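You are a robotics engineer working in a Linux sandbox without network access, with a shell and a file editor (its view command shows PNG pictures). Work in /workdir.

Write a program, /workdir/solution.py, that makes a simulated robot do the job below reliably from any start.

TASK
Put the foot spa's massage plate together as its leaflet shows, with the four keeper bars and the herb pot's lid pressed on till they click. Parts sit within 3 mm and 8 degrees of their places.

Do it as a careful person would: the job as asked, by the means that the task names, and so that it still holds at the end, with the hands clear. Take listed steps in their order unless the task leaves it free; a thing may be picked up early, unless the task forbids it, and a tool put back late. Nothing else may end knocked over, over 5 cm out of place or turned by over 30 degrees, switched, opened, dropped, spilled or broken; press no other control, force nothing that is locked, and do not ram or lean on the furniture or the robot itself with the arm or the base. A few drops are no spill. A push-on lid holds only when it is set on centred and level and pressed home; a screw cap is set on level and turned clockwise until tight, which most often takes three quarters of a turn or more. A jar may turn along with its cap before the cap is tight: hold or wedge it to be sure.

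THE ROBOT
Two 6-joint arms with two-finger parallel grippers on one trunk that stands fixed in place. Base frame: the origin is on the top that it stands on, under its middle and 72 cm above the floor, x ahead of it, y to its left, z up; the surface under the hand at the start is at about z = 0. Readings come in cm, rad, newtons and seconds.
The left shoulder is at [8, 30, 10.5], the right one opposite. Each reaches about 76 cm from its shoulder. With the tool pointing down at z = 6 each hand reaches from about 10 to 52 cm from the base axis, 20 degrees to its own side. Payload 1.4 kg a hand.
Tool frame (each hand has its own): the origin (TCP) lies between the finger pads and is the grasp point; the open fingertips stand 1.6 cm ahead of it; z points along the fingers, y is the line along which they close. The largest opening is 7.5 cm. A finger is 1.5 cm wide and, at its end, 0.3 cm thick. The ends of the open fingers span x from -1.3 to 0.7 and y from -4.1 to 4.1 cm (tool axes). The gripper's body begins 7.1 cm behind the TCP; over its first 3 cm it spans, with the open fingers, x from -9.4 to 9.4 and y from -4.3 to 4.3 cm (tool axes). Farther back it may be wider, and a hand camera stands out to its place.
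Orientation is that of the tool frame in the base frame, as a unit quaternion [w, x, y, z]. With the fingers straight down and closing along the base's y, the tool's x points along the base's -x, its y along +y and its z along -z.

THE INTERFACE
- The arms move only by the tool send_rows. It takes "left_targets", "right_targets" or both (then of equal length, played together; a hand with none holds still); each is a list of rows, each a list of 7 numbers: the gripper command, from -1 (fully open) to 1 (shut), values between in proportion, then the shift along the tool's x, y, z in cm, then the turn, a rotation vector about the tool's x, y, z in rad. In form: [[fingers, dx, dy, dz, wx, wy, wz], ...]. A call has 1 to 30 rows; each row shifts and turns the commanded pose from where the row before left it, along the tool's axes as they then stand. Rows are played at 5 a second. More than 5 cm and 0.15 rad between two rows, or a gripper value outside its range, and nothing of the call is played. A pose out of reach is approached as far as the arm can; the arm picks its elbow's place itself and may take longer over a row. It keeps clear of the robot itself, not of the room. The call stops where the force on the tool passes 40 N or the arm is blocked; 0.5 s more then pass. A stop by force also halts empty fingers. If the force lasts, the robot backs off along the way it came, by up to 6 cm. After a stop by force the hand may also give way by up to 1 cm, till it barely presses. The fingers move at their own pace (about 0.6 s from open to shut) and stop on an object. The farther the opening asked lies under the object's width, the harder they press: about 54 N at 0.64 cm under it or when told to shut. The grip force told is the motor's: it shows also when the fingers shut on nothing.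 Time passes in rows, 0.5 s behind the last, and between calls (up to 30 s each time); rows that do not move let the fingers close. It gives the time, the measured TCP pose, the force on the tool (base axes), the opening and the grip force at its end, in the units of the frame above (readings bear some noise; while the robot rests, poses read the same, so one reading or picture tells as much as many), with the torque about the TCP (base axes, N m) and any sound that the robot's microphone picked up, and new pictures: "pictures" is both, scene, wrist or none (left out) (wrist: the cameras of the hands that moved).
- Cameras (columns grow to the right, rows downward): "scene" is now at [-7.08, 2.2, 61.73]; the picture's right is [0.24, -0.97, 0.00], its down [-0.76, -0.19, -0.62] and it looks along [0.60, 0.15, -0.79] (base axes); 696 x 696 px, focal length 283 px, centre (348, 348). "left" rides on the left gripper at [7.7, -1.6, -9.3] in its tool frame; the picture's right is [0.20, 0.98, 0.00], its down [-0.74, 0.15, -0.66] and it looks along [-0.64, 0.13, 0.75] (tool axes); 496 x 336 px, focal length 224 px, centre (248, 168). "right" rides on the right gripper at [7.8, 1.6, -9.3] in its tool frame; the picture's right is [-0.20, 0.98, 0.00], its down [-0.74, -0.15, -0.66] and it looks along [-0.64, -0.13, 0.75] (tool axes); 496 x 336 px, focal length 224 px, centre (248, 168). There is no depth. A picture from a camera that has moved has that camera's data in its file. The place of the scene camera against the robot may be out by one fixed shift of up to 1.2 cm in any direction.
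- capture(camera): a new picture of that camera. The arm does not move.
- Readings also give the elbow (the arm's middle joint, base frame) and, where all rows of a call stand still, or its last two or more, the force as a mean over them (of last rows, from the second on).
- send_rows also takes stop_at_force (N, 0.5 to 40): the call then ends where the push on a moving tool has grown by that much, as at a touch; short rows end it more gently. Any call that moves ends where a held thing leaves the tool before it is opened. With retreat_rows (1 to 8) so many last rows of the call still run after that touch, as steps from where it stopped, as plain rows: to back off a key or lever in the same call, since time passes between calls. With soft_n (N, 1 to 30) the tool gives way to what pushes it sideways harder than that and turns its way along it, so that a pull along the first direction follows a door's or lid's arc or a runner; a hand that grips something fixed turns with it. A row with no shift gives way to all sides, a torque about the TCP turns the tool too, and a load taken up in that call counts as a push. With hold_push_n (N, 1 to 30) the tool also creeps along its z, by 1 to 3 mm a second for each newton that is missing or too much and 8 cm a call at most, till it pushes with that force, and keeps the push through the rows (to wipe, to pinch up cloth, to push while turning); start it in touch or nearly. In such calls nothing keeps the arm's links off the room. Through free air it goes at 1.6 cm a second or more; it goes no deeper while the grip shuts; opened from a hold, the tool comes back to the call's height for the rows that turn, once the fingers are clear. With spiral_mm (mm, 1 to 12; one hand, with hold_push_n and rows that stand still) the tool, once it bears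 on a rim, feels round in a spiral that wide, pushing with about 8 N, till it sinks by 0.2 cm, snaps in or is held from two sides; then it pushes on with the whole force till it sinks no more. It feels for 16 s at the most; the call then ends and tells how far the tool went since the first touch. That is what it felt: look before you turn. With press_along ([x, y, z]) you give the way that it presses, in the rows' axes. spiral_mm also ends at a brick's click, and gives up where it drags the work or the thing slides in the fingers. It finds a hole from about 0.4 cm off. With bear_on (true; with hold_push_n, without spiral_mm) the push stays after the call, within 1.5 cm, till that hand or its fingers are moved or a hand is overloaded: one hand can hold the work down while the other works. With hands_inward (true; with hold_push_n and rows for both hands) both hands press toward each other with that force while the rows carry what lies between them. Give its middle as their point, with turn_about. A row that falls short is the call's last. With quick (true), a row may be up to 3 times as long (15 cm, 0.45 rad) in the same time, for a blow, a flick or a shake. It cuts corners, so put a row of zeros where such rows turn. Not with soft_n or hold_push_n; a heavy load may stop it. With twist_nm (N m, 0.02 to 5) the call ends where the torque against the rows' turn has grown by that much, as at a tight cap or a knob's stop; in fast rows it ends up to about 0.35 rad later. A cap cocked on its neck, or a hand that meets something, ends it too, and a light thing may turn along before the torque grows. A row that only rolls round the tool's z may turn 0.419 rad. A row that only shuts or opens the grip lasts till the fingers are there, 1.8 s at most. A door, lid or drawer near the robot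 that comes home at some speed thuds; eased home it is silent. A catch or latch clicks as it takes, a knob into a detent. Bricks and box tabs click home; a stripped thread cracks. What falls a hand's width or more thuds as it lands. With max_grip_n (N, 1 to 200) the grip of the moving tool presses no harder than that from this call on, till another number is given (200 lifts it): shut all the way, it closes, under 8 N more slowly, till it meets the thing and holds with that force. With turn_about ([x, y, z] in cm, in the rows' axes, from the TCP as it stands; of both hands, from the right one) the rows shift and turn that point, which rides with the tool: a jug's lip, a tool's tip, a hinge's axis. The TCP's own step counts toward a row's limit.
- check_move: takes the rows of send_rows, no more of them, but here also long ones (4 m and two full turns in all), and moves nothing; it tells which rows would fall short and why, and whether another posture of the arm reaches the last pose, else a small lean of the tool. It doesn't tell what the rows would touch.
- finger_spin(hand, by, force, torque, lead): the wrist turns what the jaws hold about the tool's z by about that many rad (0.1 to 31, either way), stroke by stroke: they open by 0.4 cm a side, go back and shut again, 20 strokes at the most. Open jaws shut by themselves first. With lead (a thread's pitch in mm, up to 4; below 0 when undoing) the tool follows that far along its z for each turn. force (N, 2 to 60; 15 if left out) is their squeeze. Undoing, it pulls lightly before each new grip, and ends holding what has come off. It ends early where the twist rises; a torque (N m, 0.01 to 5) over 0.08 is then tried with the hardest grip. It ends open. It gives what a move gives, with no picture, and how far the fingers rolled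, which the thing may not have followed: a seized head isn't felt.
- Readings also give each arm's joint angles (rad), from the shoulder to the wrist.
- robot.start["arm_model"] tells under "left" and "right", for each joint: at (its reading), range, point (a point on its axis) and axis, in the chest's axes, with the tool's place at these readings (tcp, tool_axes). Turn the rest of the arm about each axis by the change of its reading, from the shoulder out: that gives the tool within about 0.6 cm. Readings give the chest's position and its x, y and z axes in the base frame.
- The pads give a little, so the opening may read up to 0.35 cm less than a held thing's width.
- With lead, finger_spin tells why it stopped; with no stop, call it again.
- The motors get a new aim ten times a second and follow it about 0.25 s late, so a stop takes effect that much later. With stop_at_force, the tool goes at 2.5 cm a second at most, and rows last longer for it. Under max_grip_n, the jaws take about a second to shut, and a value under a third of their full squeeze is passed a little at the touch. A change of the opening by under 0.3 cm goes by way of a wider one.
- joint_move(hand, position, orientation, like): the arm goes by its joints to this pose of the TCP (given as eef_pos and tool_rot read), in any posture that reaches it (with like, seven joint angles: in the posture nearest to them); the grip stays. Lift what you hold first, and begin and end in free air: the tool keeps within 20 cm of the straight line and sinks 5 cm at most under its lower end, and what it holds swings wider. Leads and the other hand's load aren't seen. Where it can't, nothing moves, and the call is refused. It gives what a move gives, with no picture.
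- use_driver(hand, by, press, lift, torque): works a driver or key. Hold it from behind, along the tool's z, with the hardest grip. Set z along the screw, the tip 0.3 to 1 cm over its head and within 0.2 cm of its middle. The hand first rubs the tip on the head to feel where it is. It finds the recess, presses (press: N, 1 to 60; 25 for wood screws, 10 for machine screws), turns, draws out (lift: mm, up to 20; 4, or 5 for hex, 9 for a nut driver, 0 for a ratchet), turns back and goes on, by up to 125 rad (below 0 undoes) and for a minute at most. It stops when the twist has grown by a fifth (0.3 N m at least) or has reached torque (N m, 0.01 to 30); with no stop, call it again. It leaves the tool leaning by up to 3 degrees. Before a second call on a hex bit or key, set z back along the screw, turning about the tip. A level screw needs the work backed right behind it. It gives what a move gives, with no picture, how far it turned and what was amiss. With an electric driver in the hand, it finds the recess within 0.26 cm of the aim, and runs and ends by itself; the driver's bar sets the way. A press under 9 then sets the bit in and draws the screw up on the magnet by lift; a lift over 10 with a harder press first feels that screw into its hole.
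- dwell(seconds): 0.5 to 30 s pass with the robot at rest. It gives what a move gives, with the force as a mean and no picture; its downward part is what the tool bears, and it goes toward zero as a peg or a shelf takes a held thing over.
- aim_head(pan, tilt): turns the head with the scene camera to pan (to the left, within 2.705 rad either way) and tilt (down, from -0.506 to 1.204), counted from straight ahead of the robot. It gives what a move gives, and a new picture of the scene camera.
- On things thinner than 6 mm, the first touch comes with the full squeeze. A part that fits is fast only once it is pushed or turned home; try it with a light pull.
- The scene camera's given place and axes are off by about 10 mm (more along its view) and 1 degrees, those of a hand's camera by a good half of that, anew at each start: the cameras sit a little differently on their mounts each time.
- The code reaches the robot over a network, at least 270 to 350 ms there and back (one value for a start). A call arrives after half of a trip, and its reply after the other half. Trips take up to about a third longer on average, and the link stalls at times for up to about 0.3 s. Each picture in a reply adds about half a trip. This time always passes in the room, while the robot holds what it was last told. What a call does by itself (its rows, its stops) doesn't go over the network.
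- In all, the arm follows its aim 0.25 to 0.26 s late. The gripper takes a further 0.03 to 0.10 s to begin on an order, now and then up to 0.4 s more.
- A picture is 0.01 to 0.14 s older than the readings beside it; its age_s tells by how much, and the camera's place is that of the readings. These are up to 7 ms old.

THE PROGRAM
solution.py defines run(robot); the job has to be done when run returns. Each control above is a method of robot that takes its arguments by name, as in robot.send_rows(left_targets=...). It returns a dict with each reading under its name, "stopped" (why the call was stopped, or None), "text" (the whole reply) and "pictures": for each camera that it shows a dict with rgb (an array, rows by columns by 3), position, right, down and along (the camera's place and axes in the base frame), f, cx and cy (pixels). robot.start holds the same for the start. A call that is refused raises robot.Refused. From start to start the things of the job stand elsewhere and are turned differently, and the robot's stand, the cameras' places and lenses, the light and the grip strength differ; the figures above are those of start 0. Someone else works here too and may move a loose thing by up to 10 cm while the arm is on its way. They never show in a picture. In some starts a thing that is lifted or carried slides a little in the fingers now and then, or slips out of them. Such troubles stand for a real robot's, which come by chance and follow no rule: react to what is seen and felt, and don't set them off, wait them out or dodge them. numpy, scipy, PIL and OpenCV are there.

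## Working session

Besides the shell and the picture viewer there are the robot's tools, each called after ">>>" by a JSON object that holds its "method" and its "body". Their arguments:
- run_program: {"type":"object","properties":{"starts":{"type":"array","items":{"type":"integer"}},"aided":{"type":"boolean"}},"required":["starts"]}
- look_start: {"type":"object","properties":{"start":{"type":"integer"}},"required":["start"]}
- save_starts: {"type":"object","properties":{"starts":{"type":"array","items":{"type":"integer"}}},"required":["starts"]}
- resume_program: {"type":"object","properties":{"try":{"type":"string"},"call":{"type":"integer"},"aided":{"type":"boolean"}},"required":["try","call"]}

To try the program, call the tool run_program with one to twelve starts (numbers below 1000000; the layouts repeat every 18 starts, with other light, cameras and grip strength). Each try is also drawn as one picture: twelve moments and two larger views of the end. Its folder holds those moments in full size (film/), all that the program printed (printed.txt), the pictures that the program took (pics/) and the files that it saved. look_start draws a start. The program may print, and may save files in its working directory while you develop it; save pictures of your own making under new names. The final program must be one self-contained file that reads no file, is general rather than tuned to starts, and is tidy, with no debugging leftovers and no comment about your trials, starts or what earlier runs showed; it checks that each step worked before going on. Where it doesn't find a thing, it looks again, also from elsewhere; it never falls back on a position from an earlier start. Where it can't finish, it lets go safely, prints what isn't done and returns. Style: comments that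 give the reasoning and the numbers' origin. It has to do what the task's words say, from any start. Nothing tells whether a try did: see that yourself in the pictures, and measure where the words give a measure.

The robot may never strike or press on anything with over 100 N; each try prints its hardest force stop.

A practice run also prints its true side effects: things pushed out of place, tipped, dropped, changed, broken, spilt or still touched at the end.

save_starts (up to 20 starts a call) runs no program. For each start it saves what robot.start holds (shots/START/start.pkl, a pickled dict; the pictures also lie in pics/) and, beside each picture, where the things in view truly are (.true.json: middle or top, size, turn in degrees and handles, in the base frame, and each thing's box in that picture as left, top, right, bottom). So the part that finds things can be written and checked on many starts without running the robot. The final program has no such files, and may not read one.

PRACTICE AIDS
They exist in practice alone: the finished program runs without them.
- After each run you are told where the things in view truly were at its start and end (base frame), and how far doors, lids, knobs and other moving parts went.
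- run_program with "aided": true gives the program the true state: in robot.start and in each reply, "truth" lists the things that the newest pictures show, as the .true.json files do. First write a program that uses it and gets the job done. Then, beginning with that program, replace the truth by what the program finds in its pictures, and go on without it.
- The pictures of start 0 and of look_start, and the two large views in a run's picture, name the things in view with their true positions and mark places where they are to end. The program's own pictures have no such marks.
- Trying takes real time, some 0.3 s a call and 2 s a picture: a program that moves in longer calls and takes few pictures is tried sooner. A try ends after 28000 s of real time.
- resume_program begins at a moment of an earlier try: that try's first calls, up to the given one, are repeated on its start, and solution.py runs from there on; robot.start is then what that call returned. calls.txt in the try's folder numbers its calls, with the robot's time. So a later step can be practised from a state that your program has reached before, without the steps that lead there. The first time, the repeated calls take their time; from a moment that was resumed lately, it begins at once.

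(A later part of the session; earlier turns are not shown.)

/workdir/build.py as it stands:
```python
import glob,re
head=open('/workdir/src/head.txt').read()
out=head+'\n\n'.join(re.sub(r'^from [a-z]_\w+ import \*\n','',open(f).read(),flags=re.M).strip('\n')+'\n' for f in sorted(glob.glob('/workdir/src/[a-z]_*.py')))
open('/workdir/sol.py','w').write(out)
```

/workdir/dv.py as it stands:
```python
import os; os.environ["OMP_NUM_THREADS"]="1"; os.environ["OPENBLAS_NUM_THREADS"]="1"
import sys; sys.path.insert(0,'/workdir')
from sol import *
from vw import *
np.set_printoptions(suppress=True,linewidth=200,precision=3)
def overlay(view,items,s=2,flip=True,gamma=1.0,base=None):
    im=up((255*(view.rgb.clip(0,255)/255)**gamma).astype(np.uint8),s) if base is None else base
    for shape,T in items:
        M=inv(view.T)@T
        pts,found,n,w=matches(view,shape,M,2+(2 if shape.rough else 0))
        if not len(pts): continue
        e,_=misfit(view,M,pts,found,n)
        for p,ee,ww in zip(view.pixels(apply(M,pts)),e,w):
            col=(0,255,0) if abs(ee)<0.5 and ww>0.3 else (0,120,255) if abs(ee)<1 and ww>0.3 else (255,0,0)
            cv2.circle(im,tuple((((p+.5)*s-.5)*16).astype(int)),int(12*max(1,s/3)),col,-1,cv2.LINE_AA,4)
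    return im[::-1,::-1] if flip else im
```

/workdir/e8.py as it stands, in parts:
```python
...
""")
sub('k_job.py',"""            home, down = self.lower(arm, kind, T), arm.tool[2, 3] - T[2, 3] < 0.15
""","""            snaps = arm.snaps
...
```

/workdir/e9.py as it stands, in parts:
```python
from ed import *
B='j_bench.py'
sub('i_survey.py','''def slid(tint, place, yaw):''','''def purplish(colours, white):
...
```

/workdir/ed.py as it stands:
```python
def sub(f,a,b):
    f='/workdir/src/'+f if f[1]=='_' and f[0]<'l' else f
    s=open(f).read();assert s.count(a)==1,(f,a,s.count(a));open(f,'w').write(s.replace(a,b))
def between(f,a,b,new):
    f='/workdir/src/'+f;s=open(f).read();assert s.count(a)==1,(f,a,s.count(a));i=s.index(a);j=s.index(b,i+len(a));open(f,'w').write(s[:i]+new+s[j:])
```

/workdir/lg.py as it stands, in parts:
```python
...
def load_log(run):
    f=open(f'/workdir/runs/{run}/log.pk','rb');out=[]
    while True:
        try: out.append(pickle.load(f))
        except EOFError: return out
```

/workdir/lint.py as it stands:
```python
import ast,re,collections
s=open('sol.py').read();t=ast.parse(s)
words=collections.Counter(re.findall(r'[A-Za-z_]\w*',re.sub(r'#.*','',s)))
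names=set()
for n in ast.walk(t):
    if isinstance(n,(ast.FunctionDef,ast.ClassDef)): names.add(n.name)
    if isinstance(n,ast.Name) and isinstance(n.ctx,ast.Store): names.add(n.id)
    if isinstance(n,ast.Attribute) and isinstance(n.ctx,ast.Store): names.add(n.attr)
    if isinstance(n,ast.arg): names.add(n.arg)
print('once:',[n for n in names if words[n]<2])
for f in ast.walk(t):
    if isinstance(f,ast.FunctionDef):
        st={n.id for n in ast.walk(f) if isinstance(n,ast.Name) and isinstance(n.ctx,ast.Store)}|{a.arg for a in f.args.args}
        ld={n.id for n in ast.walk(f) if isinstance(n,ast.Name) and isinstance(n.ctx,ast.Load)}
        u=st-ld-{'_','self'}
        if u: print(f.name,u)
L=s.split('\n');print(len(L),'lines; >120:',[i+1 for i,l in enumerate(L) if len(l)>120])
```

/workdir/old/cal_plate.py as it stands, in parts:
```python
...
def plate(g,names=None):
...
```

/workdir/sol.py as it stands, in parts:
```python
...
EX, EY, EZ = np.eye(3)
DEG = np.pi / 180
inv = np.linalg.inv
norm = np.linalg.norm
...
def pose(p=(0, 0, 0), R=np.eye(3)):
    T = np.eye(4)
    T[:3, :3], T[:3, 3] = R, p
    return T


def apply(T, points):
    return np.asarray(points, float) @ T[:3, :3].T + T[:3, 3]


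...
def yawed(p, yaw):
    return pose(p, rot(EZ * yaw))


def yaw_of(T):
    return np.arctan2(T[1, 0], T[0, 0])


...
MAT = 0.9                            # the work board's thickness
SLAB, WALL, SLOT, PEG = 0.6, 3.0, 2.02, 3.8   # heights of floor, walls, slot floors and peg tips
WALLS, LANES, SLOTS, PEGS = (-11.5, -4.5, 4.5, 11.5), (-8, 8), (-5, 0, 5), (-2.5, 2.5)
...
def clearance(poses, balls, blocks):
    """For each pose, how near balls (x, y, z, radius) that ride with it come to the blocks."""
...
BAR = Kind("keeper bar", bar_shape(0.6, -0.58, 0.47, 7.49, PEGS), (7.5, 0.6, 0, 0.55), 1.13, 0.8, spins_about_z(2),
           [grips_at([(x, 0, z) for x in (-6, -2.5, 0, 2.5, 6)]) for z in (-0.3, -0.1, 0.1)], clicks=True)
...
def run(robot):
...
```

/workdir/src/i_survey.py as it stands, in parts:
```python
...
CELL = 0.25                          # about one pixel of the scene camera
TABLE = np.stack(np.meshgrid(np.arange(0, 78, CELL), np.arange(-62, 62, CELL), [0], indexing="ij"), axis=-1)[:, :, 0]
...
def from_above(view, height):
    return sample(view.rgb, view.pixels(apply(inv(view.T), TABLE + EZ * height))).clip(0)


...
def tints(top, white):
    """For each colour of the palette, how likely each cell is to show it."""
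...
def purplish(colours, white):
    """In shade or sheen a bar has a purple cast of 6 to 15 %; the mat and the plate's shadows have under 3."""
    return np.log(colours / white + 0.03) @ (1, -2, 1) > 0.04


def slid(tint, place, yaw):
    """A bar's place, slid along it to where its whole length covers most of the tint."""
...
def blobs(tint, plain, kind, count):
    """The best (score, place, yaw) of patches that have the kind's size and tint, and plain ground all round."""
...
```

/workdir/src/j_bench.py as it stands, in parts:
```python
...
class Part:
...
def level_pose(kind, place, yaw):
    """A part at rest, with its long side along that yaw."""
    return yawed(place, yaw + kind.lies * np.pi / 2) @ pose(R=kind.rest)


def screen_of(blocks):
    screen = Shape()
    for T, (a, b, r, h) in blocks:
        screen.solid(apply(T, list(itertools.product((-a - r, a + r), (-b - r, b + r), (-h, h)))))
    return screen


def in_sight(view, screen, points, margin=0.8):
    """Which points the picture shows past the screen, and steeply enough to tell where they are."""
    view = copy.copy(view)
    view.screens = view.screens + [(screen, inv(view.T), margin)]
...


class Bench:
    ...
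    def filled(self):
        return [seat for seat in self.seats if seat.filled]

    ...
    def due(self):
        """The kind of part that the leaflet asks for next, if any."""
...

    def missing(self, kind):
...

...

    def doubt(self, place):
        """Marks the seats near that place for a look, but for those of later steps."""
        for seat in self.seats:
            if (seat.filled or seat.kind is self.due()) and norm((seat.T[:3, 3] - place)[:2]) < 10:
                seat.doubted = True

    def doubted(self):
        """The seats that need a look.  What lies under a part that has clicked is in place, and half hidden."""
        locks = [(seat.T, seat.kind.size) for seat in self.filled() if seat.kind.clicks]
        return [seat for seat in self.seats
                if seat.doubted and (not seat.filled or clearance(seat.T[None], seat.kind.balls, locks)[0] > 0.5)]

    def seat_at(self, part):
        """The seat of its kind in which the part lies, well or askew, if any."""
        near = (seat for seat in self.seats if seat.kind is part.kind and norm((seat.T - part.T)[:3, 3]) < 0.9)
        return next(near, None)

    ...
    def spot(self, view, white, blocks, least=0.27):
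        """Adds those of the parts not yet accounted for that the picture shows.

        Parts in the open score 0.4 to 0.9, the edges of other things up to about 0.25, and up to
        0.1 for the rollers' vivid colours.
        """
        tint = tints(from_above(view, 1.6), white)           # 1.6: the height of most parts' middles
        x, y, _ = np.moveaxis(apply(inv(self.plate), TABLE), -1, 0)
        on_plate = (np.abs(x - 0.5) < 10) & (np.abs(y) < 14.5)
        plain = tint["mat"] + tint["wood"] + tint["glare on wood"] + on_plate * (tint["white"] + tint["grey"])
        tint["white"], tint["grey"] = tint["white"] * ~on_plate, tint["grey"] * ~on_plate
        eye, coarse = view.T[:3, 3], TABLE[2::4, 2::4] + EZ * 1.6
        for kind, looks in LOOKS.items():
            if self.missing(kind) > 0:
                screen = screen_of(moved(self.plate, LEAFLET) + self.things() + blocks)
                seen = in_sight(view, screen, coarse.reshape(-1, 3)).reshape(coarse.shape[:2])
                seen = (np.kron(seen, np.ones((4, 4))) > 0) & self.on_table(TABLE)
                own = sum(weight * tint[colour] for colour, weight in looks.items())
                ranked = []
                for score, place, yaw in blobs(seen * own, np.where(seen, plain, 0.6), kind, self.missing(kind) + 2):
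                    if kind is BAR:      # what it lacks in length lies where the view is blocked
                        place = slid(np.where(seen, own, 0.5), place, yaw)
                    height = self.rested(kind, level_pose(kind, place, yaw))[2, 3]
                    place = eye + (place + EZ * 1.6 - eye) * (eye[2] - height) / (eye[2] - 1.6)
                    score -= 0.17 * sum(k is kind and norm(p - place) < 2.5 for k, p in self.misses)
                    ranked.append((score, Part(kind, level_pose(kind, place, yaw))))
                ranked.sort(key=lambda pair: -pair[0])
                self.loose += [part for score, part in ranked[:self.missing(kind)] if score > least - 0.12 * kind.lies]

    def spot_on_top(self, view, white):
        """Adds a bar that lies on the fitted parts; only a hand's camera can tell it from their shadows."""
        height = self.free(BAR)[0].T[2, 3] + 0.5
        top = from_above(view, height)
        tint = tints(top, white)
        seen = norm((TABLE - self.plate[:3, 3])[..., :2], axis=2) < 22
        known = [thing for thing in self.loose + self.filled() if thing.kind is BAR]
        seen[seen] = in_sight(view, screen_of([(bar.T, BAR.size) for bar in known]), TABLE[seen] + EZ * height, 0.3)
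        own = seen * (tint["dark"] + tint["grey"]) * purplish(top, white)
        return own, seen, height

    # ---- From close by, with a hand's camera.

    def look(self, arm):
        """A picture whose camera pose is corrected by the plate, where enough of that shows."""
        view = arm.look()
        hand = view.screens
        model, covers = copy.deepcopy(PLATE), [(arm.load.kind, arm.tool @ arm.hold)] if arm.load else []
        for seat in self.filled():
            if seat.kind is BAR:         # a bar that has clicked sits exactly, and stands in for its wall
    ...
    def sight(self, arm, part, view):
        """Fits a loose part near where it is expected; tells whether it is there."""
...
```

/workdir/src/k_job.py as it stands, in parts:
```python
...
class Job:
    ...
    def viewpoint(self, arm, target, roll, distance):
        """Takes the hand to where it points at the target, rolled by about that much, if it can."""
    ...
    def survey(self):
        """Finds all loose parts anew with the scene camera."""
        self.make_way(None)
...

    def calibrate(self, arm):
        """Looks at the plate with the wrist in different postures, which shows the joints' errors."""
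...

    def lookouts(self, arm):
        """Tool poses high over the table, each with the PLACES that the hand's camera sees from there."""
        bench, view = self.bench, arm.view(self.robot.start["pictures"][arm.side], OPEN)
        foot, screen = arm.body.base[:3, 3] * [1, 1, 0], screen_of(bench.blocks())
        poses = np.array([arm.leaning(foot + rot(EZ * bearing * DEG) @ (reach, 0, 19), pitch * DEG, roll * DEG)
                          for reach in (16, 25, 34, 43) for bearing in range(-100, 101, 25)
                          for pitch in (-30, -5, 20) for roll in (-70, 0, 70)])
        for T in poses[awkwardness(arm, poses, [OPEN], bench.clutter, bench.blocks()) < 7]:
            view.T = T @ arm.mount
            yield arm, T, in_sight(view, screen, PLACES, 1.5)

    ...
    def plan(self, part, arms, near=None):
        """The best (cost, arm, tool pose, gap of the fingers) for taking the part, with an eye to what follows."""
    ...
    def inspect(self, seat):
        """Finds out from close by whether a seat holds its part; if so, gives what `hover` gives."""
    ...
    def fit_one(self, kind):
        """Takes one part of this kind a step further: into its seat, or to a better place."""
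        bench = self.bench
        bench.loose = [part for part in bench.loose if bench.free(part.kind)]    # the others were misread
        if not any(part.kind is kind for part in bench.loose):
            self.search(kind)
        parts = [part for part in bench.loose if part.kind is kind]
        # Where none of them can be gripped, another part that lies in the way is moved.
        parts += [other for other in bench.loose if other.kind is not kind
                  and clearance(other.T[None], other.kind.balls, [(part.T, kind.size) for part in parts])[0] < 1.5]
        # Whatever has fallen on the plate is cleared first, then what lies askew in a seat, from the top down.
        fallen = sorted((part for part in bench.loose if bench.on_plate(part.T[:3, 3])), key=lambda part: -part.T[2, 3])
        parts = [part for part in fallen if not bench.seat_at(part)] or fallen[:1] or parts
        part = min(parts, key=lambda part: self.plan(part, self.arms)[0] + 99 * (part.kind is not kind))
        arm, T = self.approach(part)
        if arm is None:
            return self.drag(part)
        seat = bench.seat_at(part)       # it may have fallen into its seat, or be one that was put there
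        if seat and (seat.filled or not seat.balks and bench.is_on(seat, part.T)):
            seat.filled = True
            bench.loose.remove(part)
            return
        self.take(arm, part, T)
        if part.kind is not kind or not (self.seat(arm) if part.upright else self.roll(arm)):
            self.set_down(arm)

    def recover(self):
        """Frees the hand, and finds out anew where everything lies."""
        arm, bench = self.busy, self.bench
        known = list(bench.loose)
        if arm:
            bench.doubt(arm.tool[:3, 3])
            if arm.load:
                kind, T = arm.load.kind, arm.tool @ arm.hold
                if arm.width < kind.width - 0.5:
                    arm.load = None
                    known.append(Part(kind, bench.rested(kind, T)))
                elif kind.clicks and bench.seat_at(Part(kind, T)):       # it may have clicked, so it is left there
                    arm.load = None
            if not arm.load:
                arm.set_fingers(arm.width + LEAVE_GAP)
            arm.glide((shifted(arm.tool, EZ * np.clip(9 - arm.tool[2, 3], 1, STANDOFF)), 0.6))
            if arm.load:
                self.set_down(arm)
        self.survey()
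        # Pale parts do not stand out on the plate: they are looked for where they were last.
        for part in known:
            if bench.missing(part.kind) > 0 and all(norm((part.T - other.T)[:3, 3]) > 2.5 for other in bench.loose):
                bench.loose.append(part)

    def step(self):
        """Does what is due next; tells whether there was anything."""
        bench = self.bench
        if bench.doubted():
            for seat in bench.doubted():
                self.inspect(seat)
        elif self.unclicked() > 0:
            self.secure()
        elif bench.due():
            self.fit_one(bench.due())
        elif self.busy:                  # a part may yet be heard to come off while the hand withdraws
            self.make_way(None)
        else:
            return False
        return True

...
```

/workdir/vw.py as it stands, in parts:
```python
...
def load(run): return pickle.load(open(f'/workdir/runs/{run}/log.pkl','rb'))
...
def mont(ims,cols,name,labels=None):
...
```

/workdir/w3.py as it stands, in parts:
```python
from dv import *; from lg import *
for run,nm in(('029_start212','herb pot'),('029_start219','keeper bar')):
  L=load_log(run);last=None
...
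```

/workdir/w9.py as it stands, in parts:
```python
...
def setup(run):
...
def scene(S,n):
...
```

```bash
cd /workdir && cat > w10.py <<'E'
from w9 import *
ims=[];lab=[]
for run,ns in(('034_start4009',(172,174,176,220,222,224,226,228,231,233,254,256,392,394,396,399,406)),('034_start4003',(316,319,322,324,326,328,330)),('029_start219',(259,295,306,319))):
  S=setup(run)
  for n in ns:
    r=scene(S,n)
    if not r: continue
    b,v,w,bars,f=r;own,seen,h=b.spot_on_top(v,w)
    sc,place,yaw=blobs(own,1-own,BAR,1)[0];place=slid(np.where(seen,own,.5),place,yaw)
    q=min(bars,key=lambda p:norm((p-place)[:2]))
    print(run[-4:],n,round(sc,2),place[:2].round(1),round(yaw/DEG),q.round(1) if norm((q-place)[:2])<6 else '')
    i,j=((b.plate[:2,3]-TABLE[0,0,:2])/CELL).astype(int);cut=lambda a:a[i-75:i+50,j-75:j+75][::-1,::-1]
    ims.append(np.hstack([cut(from_above(v,h)).clip(0,255),cut(np.dstack([own*255,own*255,np.where(seen,own*255,90)]))]).astype(np.uint8));lab.append(str(n))
mont(ims,5,'w',lab)
E
time python3 w10.py
```

```text
4009 172 0.23 [ 33.2 -40.2] 87 [ 34.1 -42.    1.5]
4009 174 0.4 [ 24.5 -27.5] 174 [ 21.8 -26.7   1.5]
4009 176 0.23 [ 25.  -27.6] 177 [ 21.8 -26.7   1.5]
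4009 220 0.75 [ 40.2 -28.2] 177 [ 37.5 -28.1   4.7]
4009 222 0.58 [ 40.3 -27.3] 15 [ 37.5 -28.1   4.7]
4009 224 0.57 [ 38.5 -32.1] 3 [ 38.1 -32.    2. ]
4009 226 0.53 [ 39.3 -27.9] 9 [ 37.5 -28.1   4.7]
4009 228 0.52 [ 36.5 -28. ] 177 [ 37.5 -28.1   4.7]
4009 231 0.61 [ 40.  -27.8] 6 [ 37.4 -28.2   4.7]
4009 233 0.41 [ 39.  -28.4] 174 [ 37.4 -28.2   4.7]
4009 254 0.14 [24.4 -9.3] 87 
4009 256 0.33 [ 40.9 -27.8] 147 [ 37.4 -28.2   4.7]
4009 392 0.12 [ 22.2 -15.8] 57 
4009 394 0.15 [ 54.1 -31.7] 93 
4009 396 0.13 [ 20.  -15.8] 30 
4009 399 0.1 [ 20.2 -15.7] 39 
4009 406 0.11 [59.5 -0.8] 63 
4003 316 0.47 [37.  -5.5] 51 [35.8 -6.8  1.5]
4003 319 0.4 [ 24.8 -14.2] 144 [ 22.4 -15.    1.5]
4003 322 0.6 [38.6 -5.7] 51 [35.8 -6.8  1.5]
4003 324 0.43 [37.9 -6.3] 51 [35.8 -6.8  1.5]
4003 326 0.18 [ 55.5 -23.8] 90 
4003 328 0.37 [ 24.8 -13.8] 144 [ 22.4 -15.    1.5]
4003 330 0.15 [58.8 -4.9] 63 
t219 259 0.09 [ 55.7 -22.5] 87 
t219 295 0.12 [66.7  4.1] 162 
t219 306 0.11 [ 45.1 -14.3] 102 [ 46.1 -15.5   4.5]
t219 319 0.14 [ 57.4 -24.2] 87 
real	0m33.996s
user	0m33.557s
sys	0m0.520s
```

View /workdir/v/w.png

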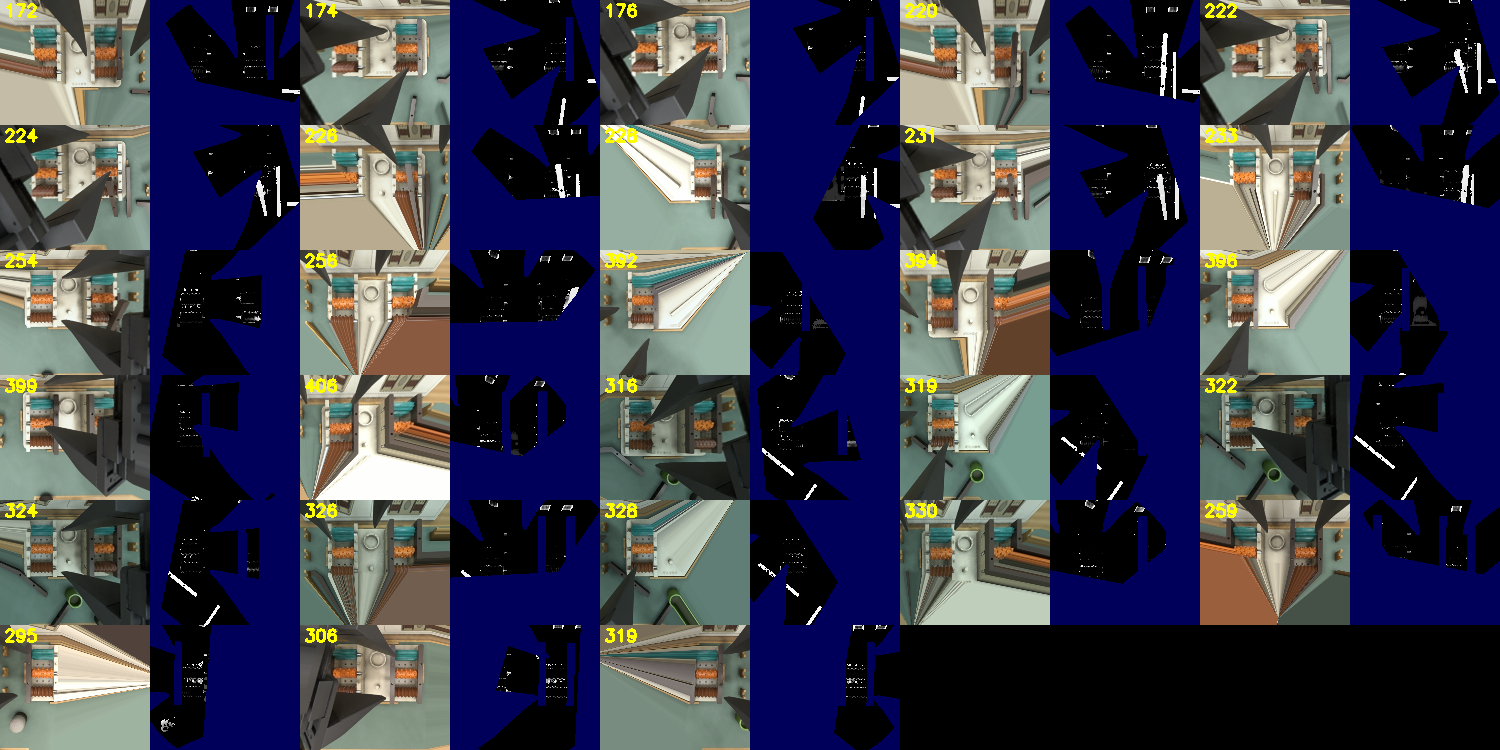

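```bash
cd /workdir && cat > e10.py <<'E'
from ed import *
B='j_bench.py'
between(B,'    def spot_on_top(self, view, white):','    # ---- From close by','''    def spot_on_top(self, view, white):
        """Adds a bar that lies on the fitted parts, if any; only a hand's camera can tell that from their shadows."""
        height = MAT + WALL + 2 * BAR.height
        top = from_above(view, height)
        tint = tints(top, white)
        known = screen_of([(thing.T, BAR.size) for thing in self.loose + self.filled() if thing.kind is BAR])
        seen = norm(TABLE - self.plate[:3, 3], axis=2) < 22
        seen[seen] = in_sight(view, known, TABLE[seen] + EZ * height, 0.3)
        own = seen * (tint["dark"] + tint["grey"]) * purplish(top, white)
        score, place, yaw = blobs(own, 1 - own, BAR, 1)[0]
        place = slid(np.where(seen, own, 0.5), place, yaw) + EZ * height
        if score - self.distrust(BAR, place) > 0.35:         # half a bar scores about 0.45, the rollers under 0.2
            self.loose.append(Part(BAR, yawed(place, yaw)))

''')
sub(B,"""                    score -= 0.17 * sum(k is kind and norm(p - place) < 2.5 for k, p in self.misses)
                    ranked.append((score, Part(kind, level_pose(kind, place, yaw))))
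""","""                    ranked.append((score - self.distrust(kind, place), Part(kind, level_pose(kind, place, yaw))))
""")
sub(B,'''    def doubt(self, place):''','''    def distrust(self, kind, place):
        """What a sighting loses in score for the close looks that found nothing there."""
        return 0.17 * sum(other is kind and norm(missed - place) < 2.5 for other, missed in self.misses)

    def doubt(self, place):''')
between(B,'    def doubted(self):','    def seat_at','''    def is_locked(self, seat):
        """What lies under a bar or the lid is in place, and too much hidden to be judged anew."""
        locks = [(other.T, other.kind.size) for other in self.filled() if other.kind.clicks]
        return clearance(seat.T[None], seat.kind.balls, locks)[0] < 0.5

    def doubted(self):
        """The seats that need a look, the upper ones first."""
        return [seat for seat in self.seats[::-1] if seat.doubted and not (seat.filled and self.is_locked(seat))]

''')
K='k_job.py'
sub(K,"""            for seat in bench.doubted():
                self.inspect(seat)
""","""            while bench.doubted():
                self.inspect(bench.doubted()[0])
""")
sub(K,"if seat and (seat.filled or not seat.balks and","if seat and (seat.filled or bench.is_locked(seat) or not seat.balks and")
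sub(K,"""                kind, T = arm.load.kind, arm.tool @ arm.hold
""","""                kind, T = arm.load.kind, arm.tool @ arm.hold
                seat = bench.seat_at(Part(kind, T))
""")
sub(K,"""                elif kind.clicks and bench.seat_at(Part(kind, T)):       # it may have clicked, so it is left there
                    arm.load = None
""","""                elif kind.clicks and seat:       # it may have clicked, so it is left there; if not, it is pressed later
                    arm.load, seat.filled = None, True
""")
sub(K,"""        self.survey()
        # Pale parts""","""        self.survey()
        self.look_over_plate()
        # Pale parts""")
sub(K,'''    def lookouts(self, arm):''','''    def look_over_plate(self):
        """A bar that has gone missing may have fallen on the rollers."""
        bench = self.bench
        for y in LANES:
            if bench.due() is BAR and bench.missing(BAR) > 0:
                target = apply(bench.plate, (-2, 0.7 * y, WALL))
                arm = min(self.arms, key=lambda arm: norm(arm.body.base[:3, 3] - target))
                self.calibrate(arm)
                if self.viewpoint(arm, target, 0, 12):
                    bench.spot_on_top(bench.look(arm), arm.white)

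    def lookouts(self, arm):''')
E
python3 e10.py && python3 build.py && python3 lint.py; cat > w10.py <<'E'
from w9 import *; import types
S=setup('034_start4009')
for n0 in (220,222,231):
    b,v,w,bars,f=scene(S,n0);b.loose=[Part(BAR,yawed((38.1,-32.6,1.5),0))];b.spot_on_top(v,w);p0=b.loose[-1];print(n0,p0.T[:3,3].round(1),round(yaw_of(p0.T)/DEG))
    for n in (220,228,466):
        b,v,w,bars,f=scene(S,n);p=Part(BAR,p0.T);arm=types.SimpleNamespace(white=w,residual=np.zeros(6))
        print('   ',n,b.sight(arm,p,v),p.T[:3,3].round(1),round(yaw_of(p.T)/DEG),p.T[:3,2].round(2),p.upright)
import pickle
st=load_log('034_start4009')[0][1];J=Job(type('R',(),{'start':st,'Refused':KeyError}));J.bench=b;b.loose=[p]
for q in (p0,p):
    b.loose=[q];c,a,T,g=J.plan(q,J.arms);print(c,a and a.side,None if T is None else (inv(q.T)@T)[:3,3].round(1),g)
for x in (40.3,45.3):
  for py in (-19,-9,-4,1,11):
    J.bench=b=Bench(pose((x,py,.9)));J.go=lambda arm,T:print(arm.side[0],T[:3,3].round(0),round(np.arccos(-T[2,2])/DEG),end='  ')
    for y in LANES:
        t=apply(b.plate,(-2,.7*y,WALL));arm=min(J.arms,key=lambda arm:norm(arm.body.base[:3,3]-t));J.viewpoint(arm,t,0,12) or print('NONE')
    print()
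E
time python3 w10.py
```

```text
once: ['run']
2264 lines; >120: []
220 [ 40.2 -28.2   5. ] 177
    220 True [ 37.3 -28.1   5.3] -178 [-0.36  0.16  0.92] False
    228 False [ 40.2 -28.2   5. ] 177 [0. 0. 1.] True
    466 True [ 37.  -28.4   4.5] -176 [-0.41 -0.    0.91] True
222 [ 40.3 -27.3   5. ] 15
    220 True [ 37.3 -28.1   5.4] 2 [-0.36  0.16  0.92] False
    228 False [ 40.3 -27.3   5. ] 15 [0. 0. 1.] True
    466 True [ 37.4 -28.2   4.3] 6 [-0.34 -0.01  0.94] True
231 [ 40.  -27.8   5. ] 6
    220 True [ 37.2 -28.1   5.4] 2 [-0.37  0.16  0.91] False
    228 True [ 37.4 -28.2   4.7] 3 [-0.44  0.11  0.89] True
    466 True [ 37.  -28.4   4.5] 4 [-0.41 -0.    0.91] True
7.022820079862285 right [2.1 0.  1.5] 1.2
12.146351398944763 right [-5.4  0.   1.2] 1.2
r [ 34. -25.  15.] 20  r [ 35. -15.  15.] 20  
r [ 35. -16.  15.] 20  r [35. -6. 15.] 20  
r [ 35. -12.  15.] 20  l [35.  4. 15.] 20  
r [35. -7. 15.] 20  l [35.  9. 15.] 20  
l [35.  8. 15.] 20  l [35. 18. 15.] 20  
r [ 39. -25.  15.] 20  r [ 40. -15.  15.] 20  
r [ 40. -16.  15.] 20  r [40. -6. 15.] 20  
r [ 40. -12.  15.] 20  l [40.  4. 15.] 20  
r [40. -7. 15.] 20  l [40.  9. 15.] 20  
l [40.  8. 15.] 20  l [39. 18. 15.] 20  
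real	0m25.413s
user	0m23.413s
sys	0m0.782s
```

```bash
cd /workdir; md5sum solution.py sol.py final_030.py; ls; cat mk.sh
```

```text
38483ea497fd7b6b896831480ad02cf1  solution.py
122f985b9bdc37c2a58fbc21412e7215  sol.py
38483ea497fd7b6b896831480ad02cf1  final_030.py
__pycache__
build.py
cal0.pkl
cl.py
cm.pkl
crop.py
dev.py
dv.py
e1.py
e10.py
e2.py
e3.py
e4.py
e5.py
e7.py
e8.py
e9.py
ed.py
final_024.py
final_030.py
fing.pkl
holes.pkl
holes2.pkl
kin.py
lg.py
lint.py
mk.sh
mo.py
mock.py
nt.sh
old
pics
pv.py
rp.py
ru.py
runs
s7a.pk
s7b.pk
shots
sm.sh
sol.py
solution.py
src
src_010
src_012
src_014
src_016
src_022
src_024
src_030
st1.pk
st1.py
st10.py
st11.py
st12.py
st13.py
st2.py
st3.py
st4.py
st5.py
st6.py
st7.py
st8.py
st9.py
start0
stub.py
t1.py
t10.py
t2.py
t3.py
t4.py
t5.py
t6.py
t7.py
t8.py
t9.py
t_b6.py
t_b7.py
t_bar.py
t_bar2.py
t_bar3.py
t_bar4.py
t_bar5.py
t_barset.py
t_blk.py
t_far.py
t_far2.py
t_far3.py
t_far4.py
t_far5.py
t_hand.py
t_hand2.py
t_holes.py
t_leaf.py
t_leaf2.py
t_near.py
t_plan.py
t_plan2.py
t_roll.py
t_sight.py
t_spot.py
t_spot2.py
t_spot3.py
tr.py
u1.py
u10.py
u2.py
u3.py
u4.py
u5.py
u6.py
u7.py
u8.py
u9.py
v
vf.py
views.pkl
vw.py
w1.py
w10.py
w2.py
w3.py
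w4.py
w5.py
w6.py
w7.py
w8.py
w9.py
wr.pk
cd /workdir
for n in "$@"; do echo $n; done | xargs -P2 -n1 sh -c 'python3 mock.py $0 > /tmp/mock_$0.out 2>&1'
for n in "$@"; do echo $(cat /tmp/mock_$n.out | cut -c1-100 | uniq -s5 | sed 's/done: all parts.*/DONE/'); grep -E -B1 'SET_DOWN' /tmp/mock/$n/notes.txt >/dev/null; awk '/TAKE/{last=$0} /SET_DOWN/{print "    STAGE " last} /GUARD|REACH/{if(c++<3)print} /tilt [3-6][0-9] /{print "   " substr($0,1,100)}' /tmp/mock/$n/notes.txt; done
```

```bash
cd /workdir; python3 build.py; python3 lint.py; timeout 200 bash mk.sh 3 8; diff final_030.py sol.py
```

```text
once: ['run']
2264 lines; >120: []
--- 3 13 [256] DONE cpu 27 sim 588 calls 256
--- 8 13 [254] DONE cpu 26 sim 566 calls 254
1236a1237,1241
> def purplish(colours, white):
>     """In shade or sheen a bar has a purple cast of 6 to 15 %; the mat and the plate's shadows have under 3."""
>     return np.log(colours / white + 0.03) @ (1, -2, 1) > 0.04
> 
> 
1278c1283
<         self.on_back = False             # known from a try, whatever its holes look like
---
>         self.on_back = False             # known from a close look or a try; holds till the bar is rolled
1339a1345,1348
>     def distrust(self, kind, place):
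>         """What a sighting loses in score for the close looks that found nothing there."""
>         return 0.17 * sum(other is kind and norm(missed - place) < 2.5 for other, missed in self.misses)
> 
1345a1355,1359
>     def is_locked(self, seat):
>         """What lies under a bar or the lid is in place, and too much hidden to be judged anew."""
>         locks = [(other.T, other.kind.size) for other in self.filled() if other.kind.clicks]
>         return clearance(seat.T[None], seat.kind.balls, locks)[0] < 0.5
> 
1347,1350c1361,1362
<         """The seats that need a look.  What lies under a part that has clicked is in place, and half hidden."""
<         locks = [(seat.T, seat.kind.size) for seat in self.filled() if seat.kind.clicks]
<         return [seat for seat in self.seats
<                 if seat.doubted and (not seat.filled or clearance(seat.T[None], seat.kind.balls, locks)[0] > 0.5)]
---
>         """The seats that need a look, the upper ones first."""
>         return [seat for seat in self.seats[::-1] if seat.doubted and not (seat.filled and self.is_locked(seat))]
1414,1415c1426
<                     score -= 0.17 * sum(k is kind and norm(p - place) < 2.5 for k, p in self.misses)
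<                     ranked.append((score, Part(kind, level_pose(kind, place, yaw))))
---
>                     ranked.append((score - self.distrust(kind, place), Part(kind, level_pose(kind, place, yaw))))
1418a1430,1443
>     def spot_on_top(self, view, white):
>         """Adds a bar that lies on the fitted parts, if any; only a hand's camera can tell that from their shadows."""
>         height = MAT + WALL + 2 * BAR.height
>         top = from_above(view, height)
>         tint = tints(top, white)
>         known = screen_of([(thing.T, BAR.size) for thing in self.loose + self.filled() if thing.kind is BAR])
>         seen = norm(TABLE - self.plate[:3, 3], axis=2) < 22
>         seen[seen] = in_sight(view, known, TABLE[seen] + EZ * height, 0.3)
>         own = seen * (tint["dark"] + tint["grey"]) * purplish(top, white)
>         score, place, yaw = blobs(own, 1 - own, BAR, 1)[0]
>         place = slid(np.where(seen, own, 0.5), place, yaw) + EZ * height
>         if score - self.distrust(BAR, place) > 0.35:         # half a bar scores about 0.45, the rollers under 0.2
>             self.loose.append(Part(BAR, yawed(place, yaw)))
> 
1547c1572,1575
<         part.upright = kind is not BAR or self.shows_top(view, fit.T) and not part.on_back
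---
>         if kind is BAR:
>             holes, countersunk = self.face_of(view, fit.T)
>             part.on_back |= countersunk and not self.seat_at(part)       # a peg in a hole can pass for a countersink
>             part.upright = holes and not part.on_back
1556c1584,1587
<         tint = tints(sample(view.rgb, view.pixels(apply(inv(view.T), points)))[:, None].clip(0), arm.white)
---
>         colours = sample(view.rgb, view.pixels(apply(inv(view.T), points)))[:, None].clip(0)
>         if kind is BAR and fit.T[2, 3] > MAT + SLAB + 1 and purplish(colours, arm.white).mean() < 0.5:
>             return False
>         tint = tints(colours, arm.white)
1565,1566c1596,1597
<     def shows_top(view, T):
<         """Whether the face that a bar turns up has holes, and not the countersunk ones of its back."""
---
>     def face_of(view, T):
>         """Whether the face that a bar turns up has holes, and whether those show the countersinks of its back."""
1570c1601
<             return True
---
>             return True, False
1579,1580c1610,1611
<                 return False
<         return depth.max() > 0.07
---
>                 return True, True
>         return depth.max() > 0.07, False
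1724a1756,1766
>     def look_over_plate(self):
>         """A bar that has gone missing may have fallen on the rollers."""
>         bench = self.bench
>         for y in LANES:
>             if bench.due() is BAR and bench.missing(BAR) > 0:
>                 target = apply(bench.plate, (-2, 0.7 * y, WALL))
>                 arm = min(self.arms, key=lambda arm: norm(arm.body.base[:3, 3] - target))
>                 self.calibrate(arm)
>                 if self.viewpoint(arm, target, 0, 12):
>                     bench.spot_on_top(bench.look(arm), arm.white)
> 
1950a1993
>             snaps = arm.snaps
1951a1995,1997
>             if not home:                 # it may click till the push is eased; a lift would then take the plate along
>                 arm.glide((arm.tool, 0.3))
>                 home = arm.snaps > snaps
2117c2163
<         if seat and (seat.filled or not seat.balks and bench.is_on(seat, part.T)):
---
>         if seat and (seat.filled or bench.is_locked(seat) or not seat.balks and bench.is_on(seat, part.T)):
2131,2133c2177,2184
<             if arm.load and arm.width < arm.load.kind.width - 0.5:
<                 fallen, arm.load = arm.load, None
<                 known.append(Part(fallen.kind, bench.rested(fallen.kind, arm.tool @ arm.hold)))
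---
>             if arm.load:
>                 kind, T = arm.load.kind, arm.tool @ arm.hold
>                 seat = bench.seat_at(Part(kind, T))
>                 if arm.width < kind.width - 0.5:
>                     arm.load = None
>                     known.append(Part(kind, bench.rested(kind, T)))
>                 elif kind.clicks and seat:       # it may have clicked, so it is left there; if not, it is pressed later
>                     arm.load, seat.filled = None, True
2139a2191
>         self.look_over_plate()
2149,2150c2201,2202
<             for seat in bench.doubted():
<                 self.inspect(seat)
---
>             while bench.doubted():
>                 self.inspect(bench.doubted()[0])
```

```bash
cd /workdir; cat mock.py | head -150; wc -l src/*
```

```text
"""logic and planning dry run: exact arms, exact sight"""
from dv import *; import tr,time,sol,dev
st0=pickle.load(open('/workdir/shots/0/start.pkl','rb'))
class Mock:
    class Refused(Exception): pass
    def __init__(s,n):
        s.start=st0;s.P,th=tr.things(tr.shot(n)[1]);s.t=0;s.job=None
        s.parts=[Part(k,T) for k,T in th]
        if len(s.parts)<13: s.parts.append(Part(BAR,yawed((22,-39.5,.6),160*DEG)))
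        for p in s.parts:
            if p.kind is BAR and abs(p.T[2,2])<.5: p.T=p.T@turns(0,-np.pi/2);p.upright=False
        s.T={d:pose(st0[d+'_eef_pos'],Rotation.from_quat(np.roll(st0[d+'_tool_rot'],-1)).as_matrix()) for d in('left','right')};s.w=dict(left=7.5,right=7.5);s.worst=9;s.held=None
    def reply(s,heard=None):
        r=dict(stopped=None,text='',t=s.t,pictures=st0['pictures'],heard=heard)
        for d in s.T: r[d+'_eef_pos']=s.T[d][:3,3];r[d+'_tool_rot']=np.roll(Rotation.from_matrix(s.T[d][:3,:3]).as_quat(),1);r[d+'_gripper_width']=s.w[d]
        return r
    def check_move(s,**k):
        assert len(list(k.values())[0])<=30;return dict(text='every row is in reach')
    def send_rows(s,**k):
        heard=None
        for arm in s.job.arms:
            d=arm.side;rows=k.get(d+'_targets')
            if not rows: continue
            assert len(rows)<=30
            for r in rows:
                if norm(r[1:4])>5 or norm(r[4:])>.15: raise Exception(f'row too long {r}')
                s.T[d]=s.T[d]@pose(r[1:4],rot(r[4:]));q=arm.body.inverse(s.T[d])
                if arm.body.slack(q)<0: dev.say('   OUT OF REACH',d,dev.at(s.T[d]),arm.body.slack(q))
                if arm.leeway(q[None],[])[0]<-.3: dev.say('   GUARD',d,dev.at(s.T[d]),arm.leeway(q[None],[])[0].round(1))
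            want=(1-rows[-1][0])/2*7.5
            if want<.1 and s.held is None:
                p=min(s.parts,key=lambda p:norm(p.T[:3,3]-s.T[d][:3,3]))
                s.held=(p,inv(s.T[d])@p.T);s.held[1][1,3]=0;s.w[d]=p.kind.width;s.snapped=False
            elif want>.1:
                s.w[d]=want
                if s.held:
                    p=s.held[0];T=s.T[d]@s.held[1];s.held=None
                    if p.kind is BAR and abs(T[2,2])<.7: p.upright=True;T=s.job.bench.settled(T)
                    p.T=T
            if s.held and s.held[0].kind.clicks and not s.snapped:
                T=s.T[d]@s.held[1]
                if any(norm(T[:3,3]-x.T[:3,3])<.4 for x in s.job.bench.seats if x.kind is s.held[0].kind): heard='snap';s.snapped=True
        s.t+=len(rows or k['left_targets'])/5+.9+.2*('pictures' in k)
        return s.reply(heard)
    def aim_head(s,**k): return s.reply()
    capture=aim_head
M=[None]
_init=Job.__init__
def init(self,robot): _init(self,robot);M[0].job=self
Job.__init__=init
sol.find_plate=lambda v:M[0].P
sol.white_of=lambda *a:np.ones(3)
def spot(self,*a,**k):
    for p in M[0].parts:
        if self.missing(p.kind)>0 and all(norm(p.T[:3,3]-o.T[:3,3])>1 for o in self.loose+self.filled()): self.loose.append(Part(p.kind,p.T))
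Bench.spot=spot
def look(self,arm): arm.look();arm.body.sightings.append(0)
Bench.look=look
def sight(self,arm,part,view):
    p=min(M[0].parts,key=lambda p:norm(p.T[:3,3]-part.T[:3,3]));part.T=p.T;part.upright=p.upright;return True
Bench.sight=sight;Bench.find_in_hand=staticmethod(lambda *a:True);Bench.shows_seated=lambda *a:True
Arm.settle=Arm.settle.__closure__[1].cell_contents if not hasattr(Arm.settle.__closure__[0].cell_contents,'__call__') or Arm.settle.__closure__[1].cell_contents.__name__=='settle' else Arm.settle
os.makedirs('/tmp/mock',exist_ok=True)
for n in map(int,sys.argv[1:]):
    os.makedirs(f'/tmp/mock/{n}',exist_ok=True);os.chdir(f'/tmp/mock/{n}');dev.F[0]=None
    M[0]=Mock(n);dev.Spy.dump=lambda *a:None;t=time.time();print('---',n,len(M[0].parts));dev.run(M[0]);print('cpu',round(time.time()-t),'sim',round(M[0].t),'calls',dev.SPY[0].n)
      0 src/__pycache__
     70 src/a_geo.py
    321 src/b_fit.py
    183 src/c_shapes.py
     81 src/d_chain.py
     55 src/e_body.py
    163 src/f_room.py
    207 src/g_arm.py
     54 src/h_plan.py
      8 src/head.txt
    124 src/i_survey.py
    395 src/j_bench.py
    595 src/k_job.py
   2256 totalwc: src/__pycache__: Is a directory
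```

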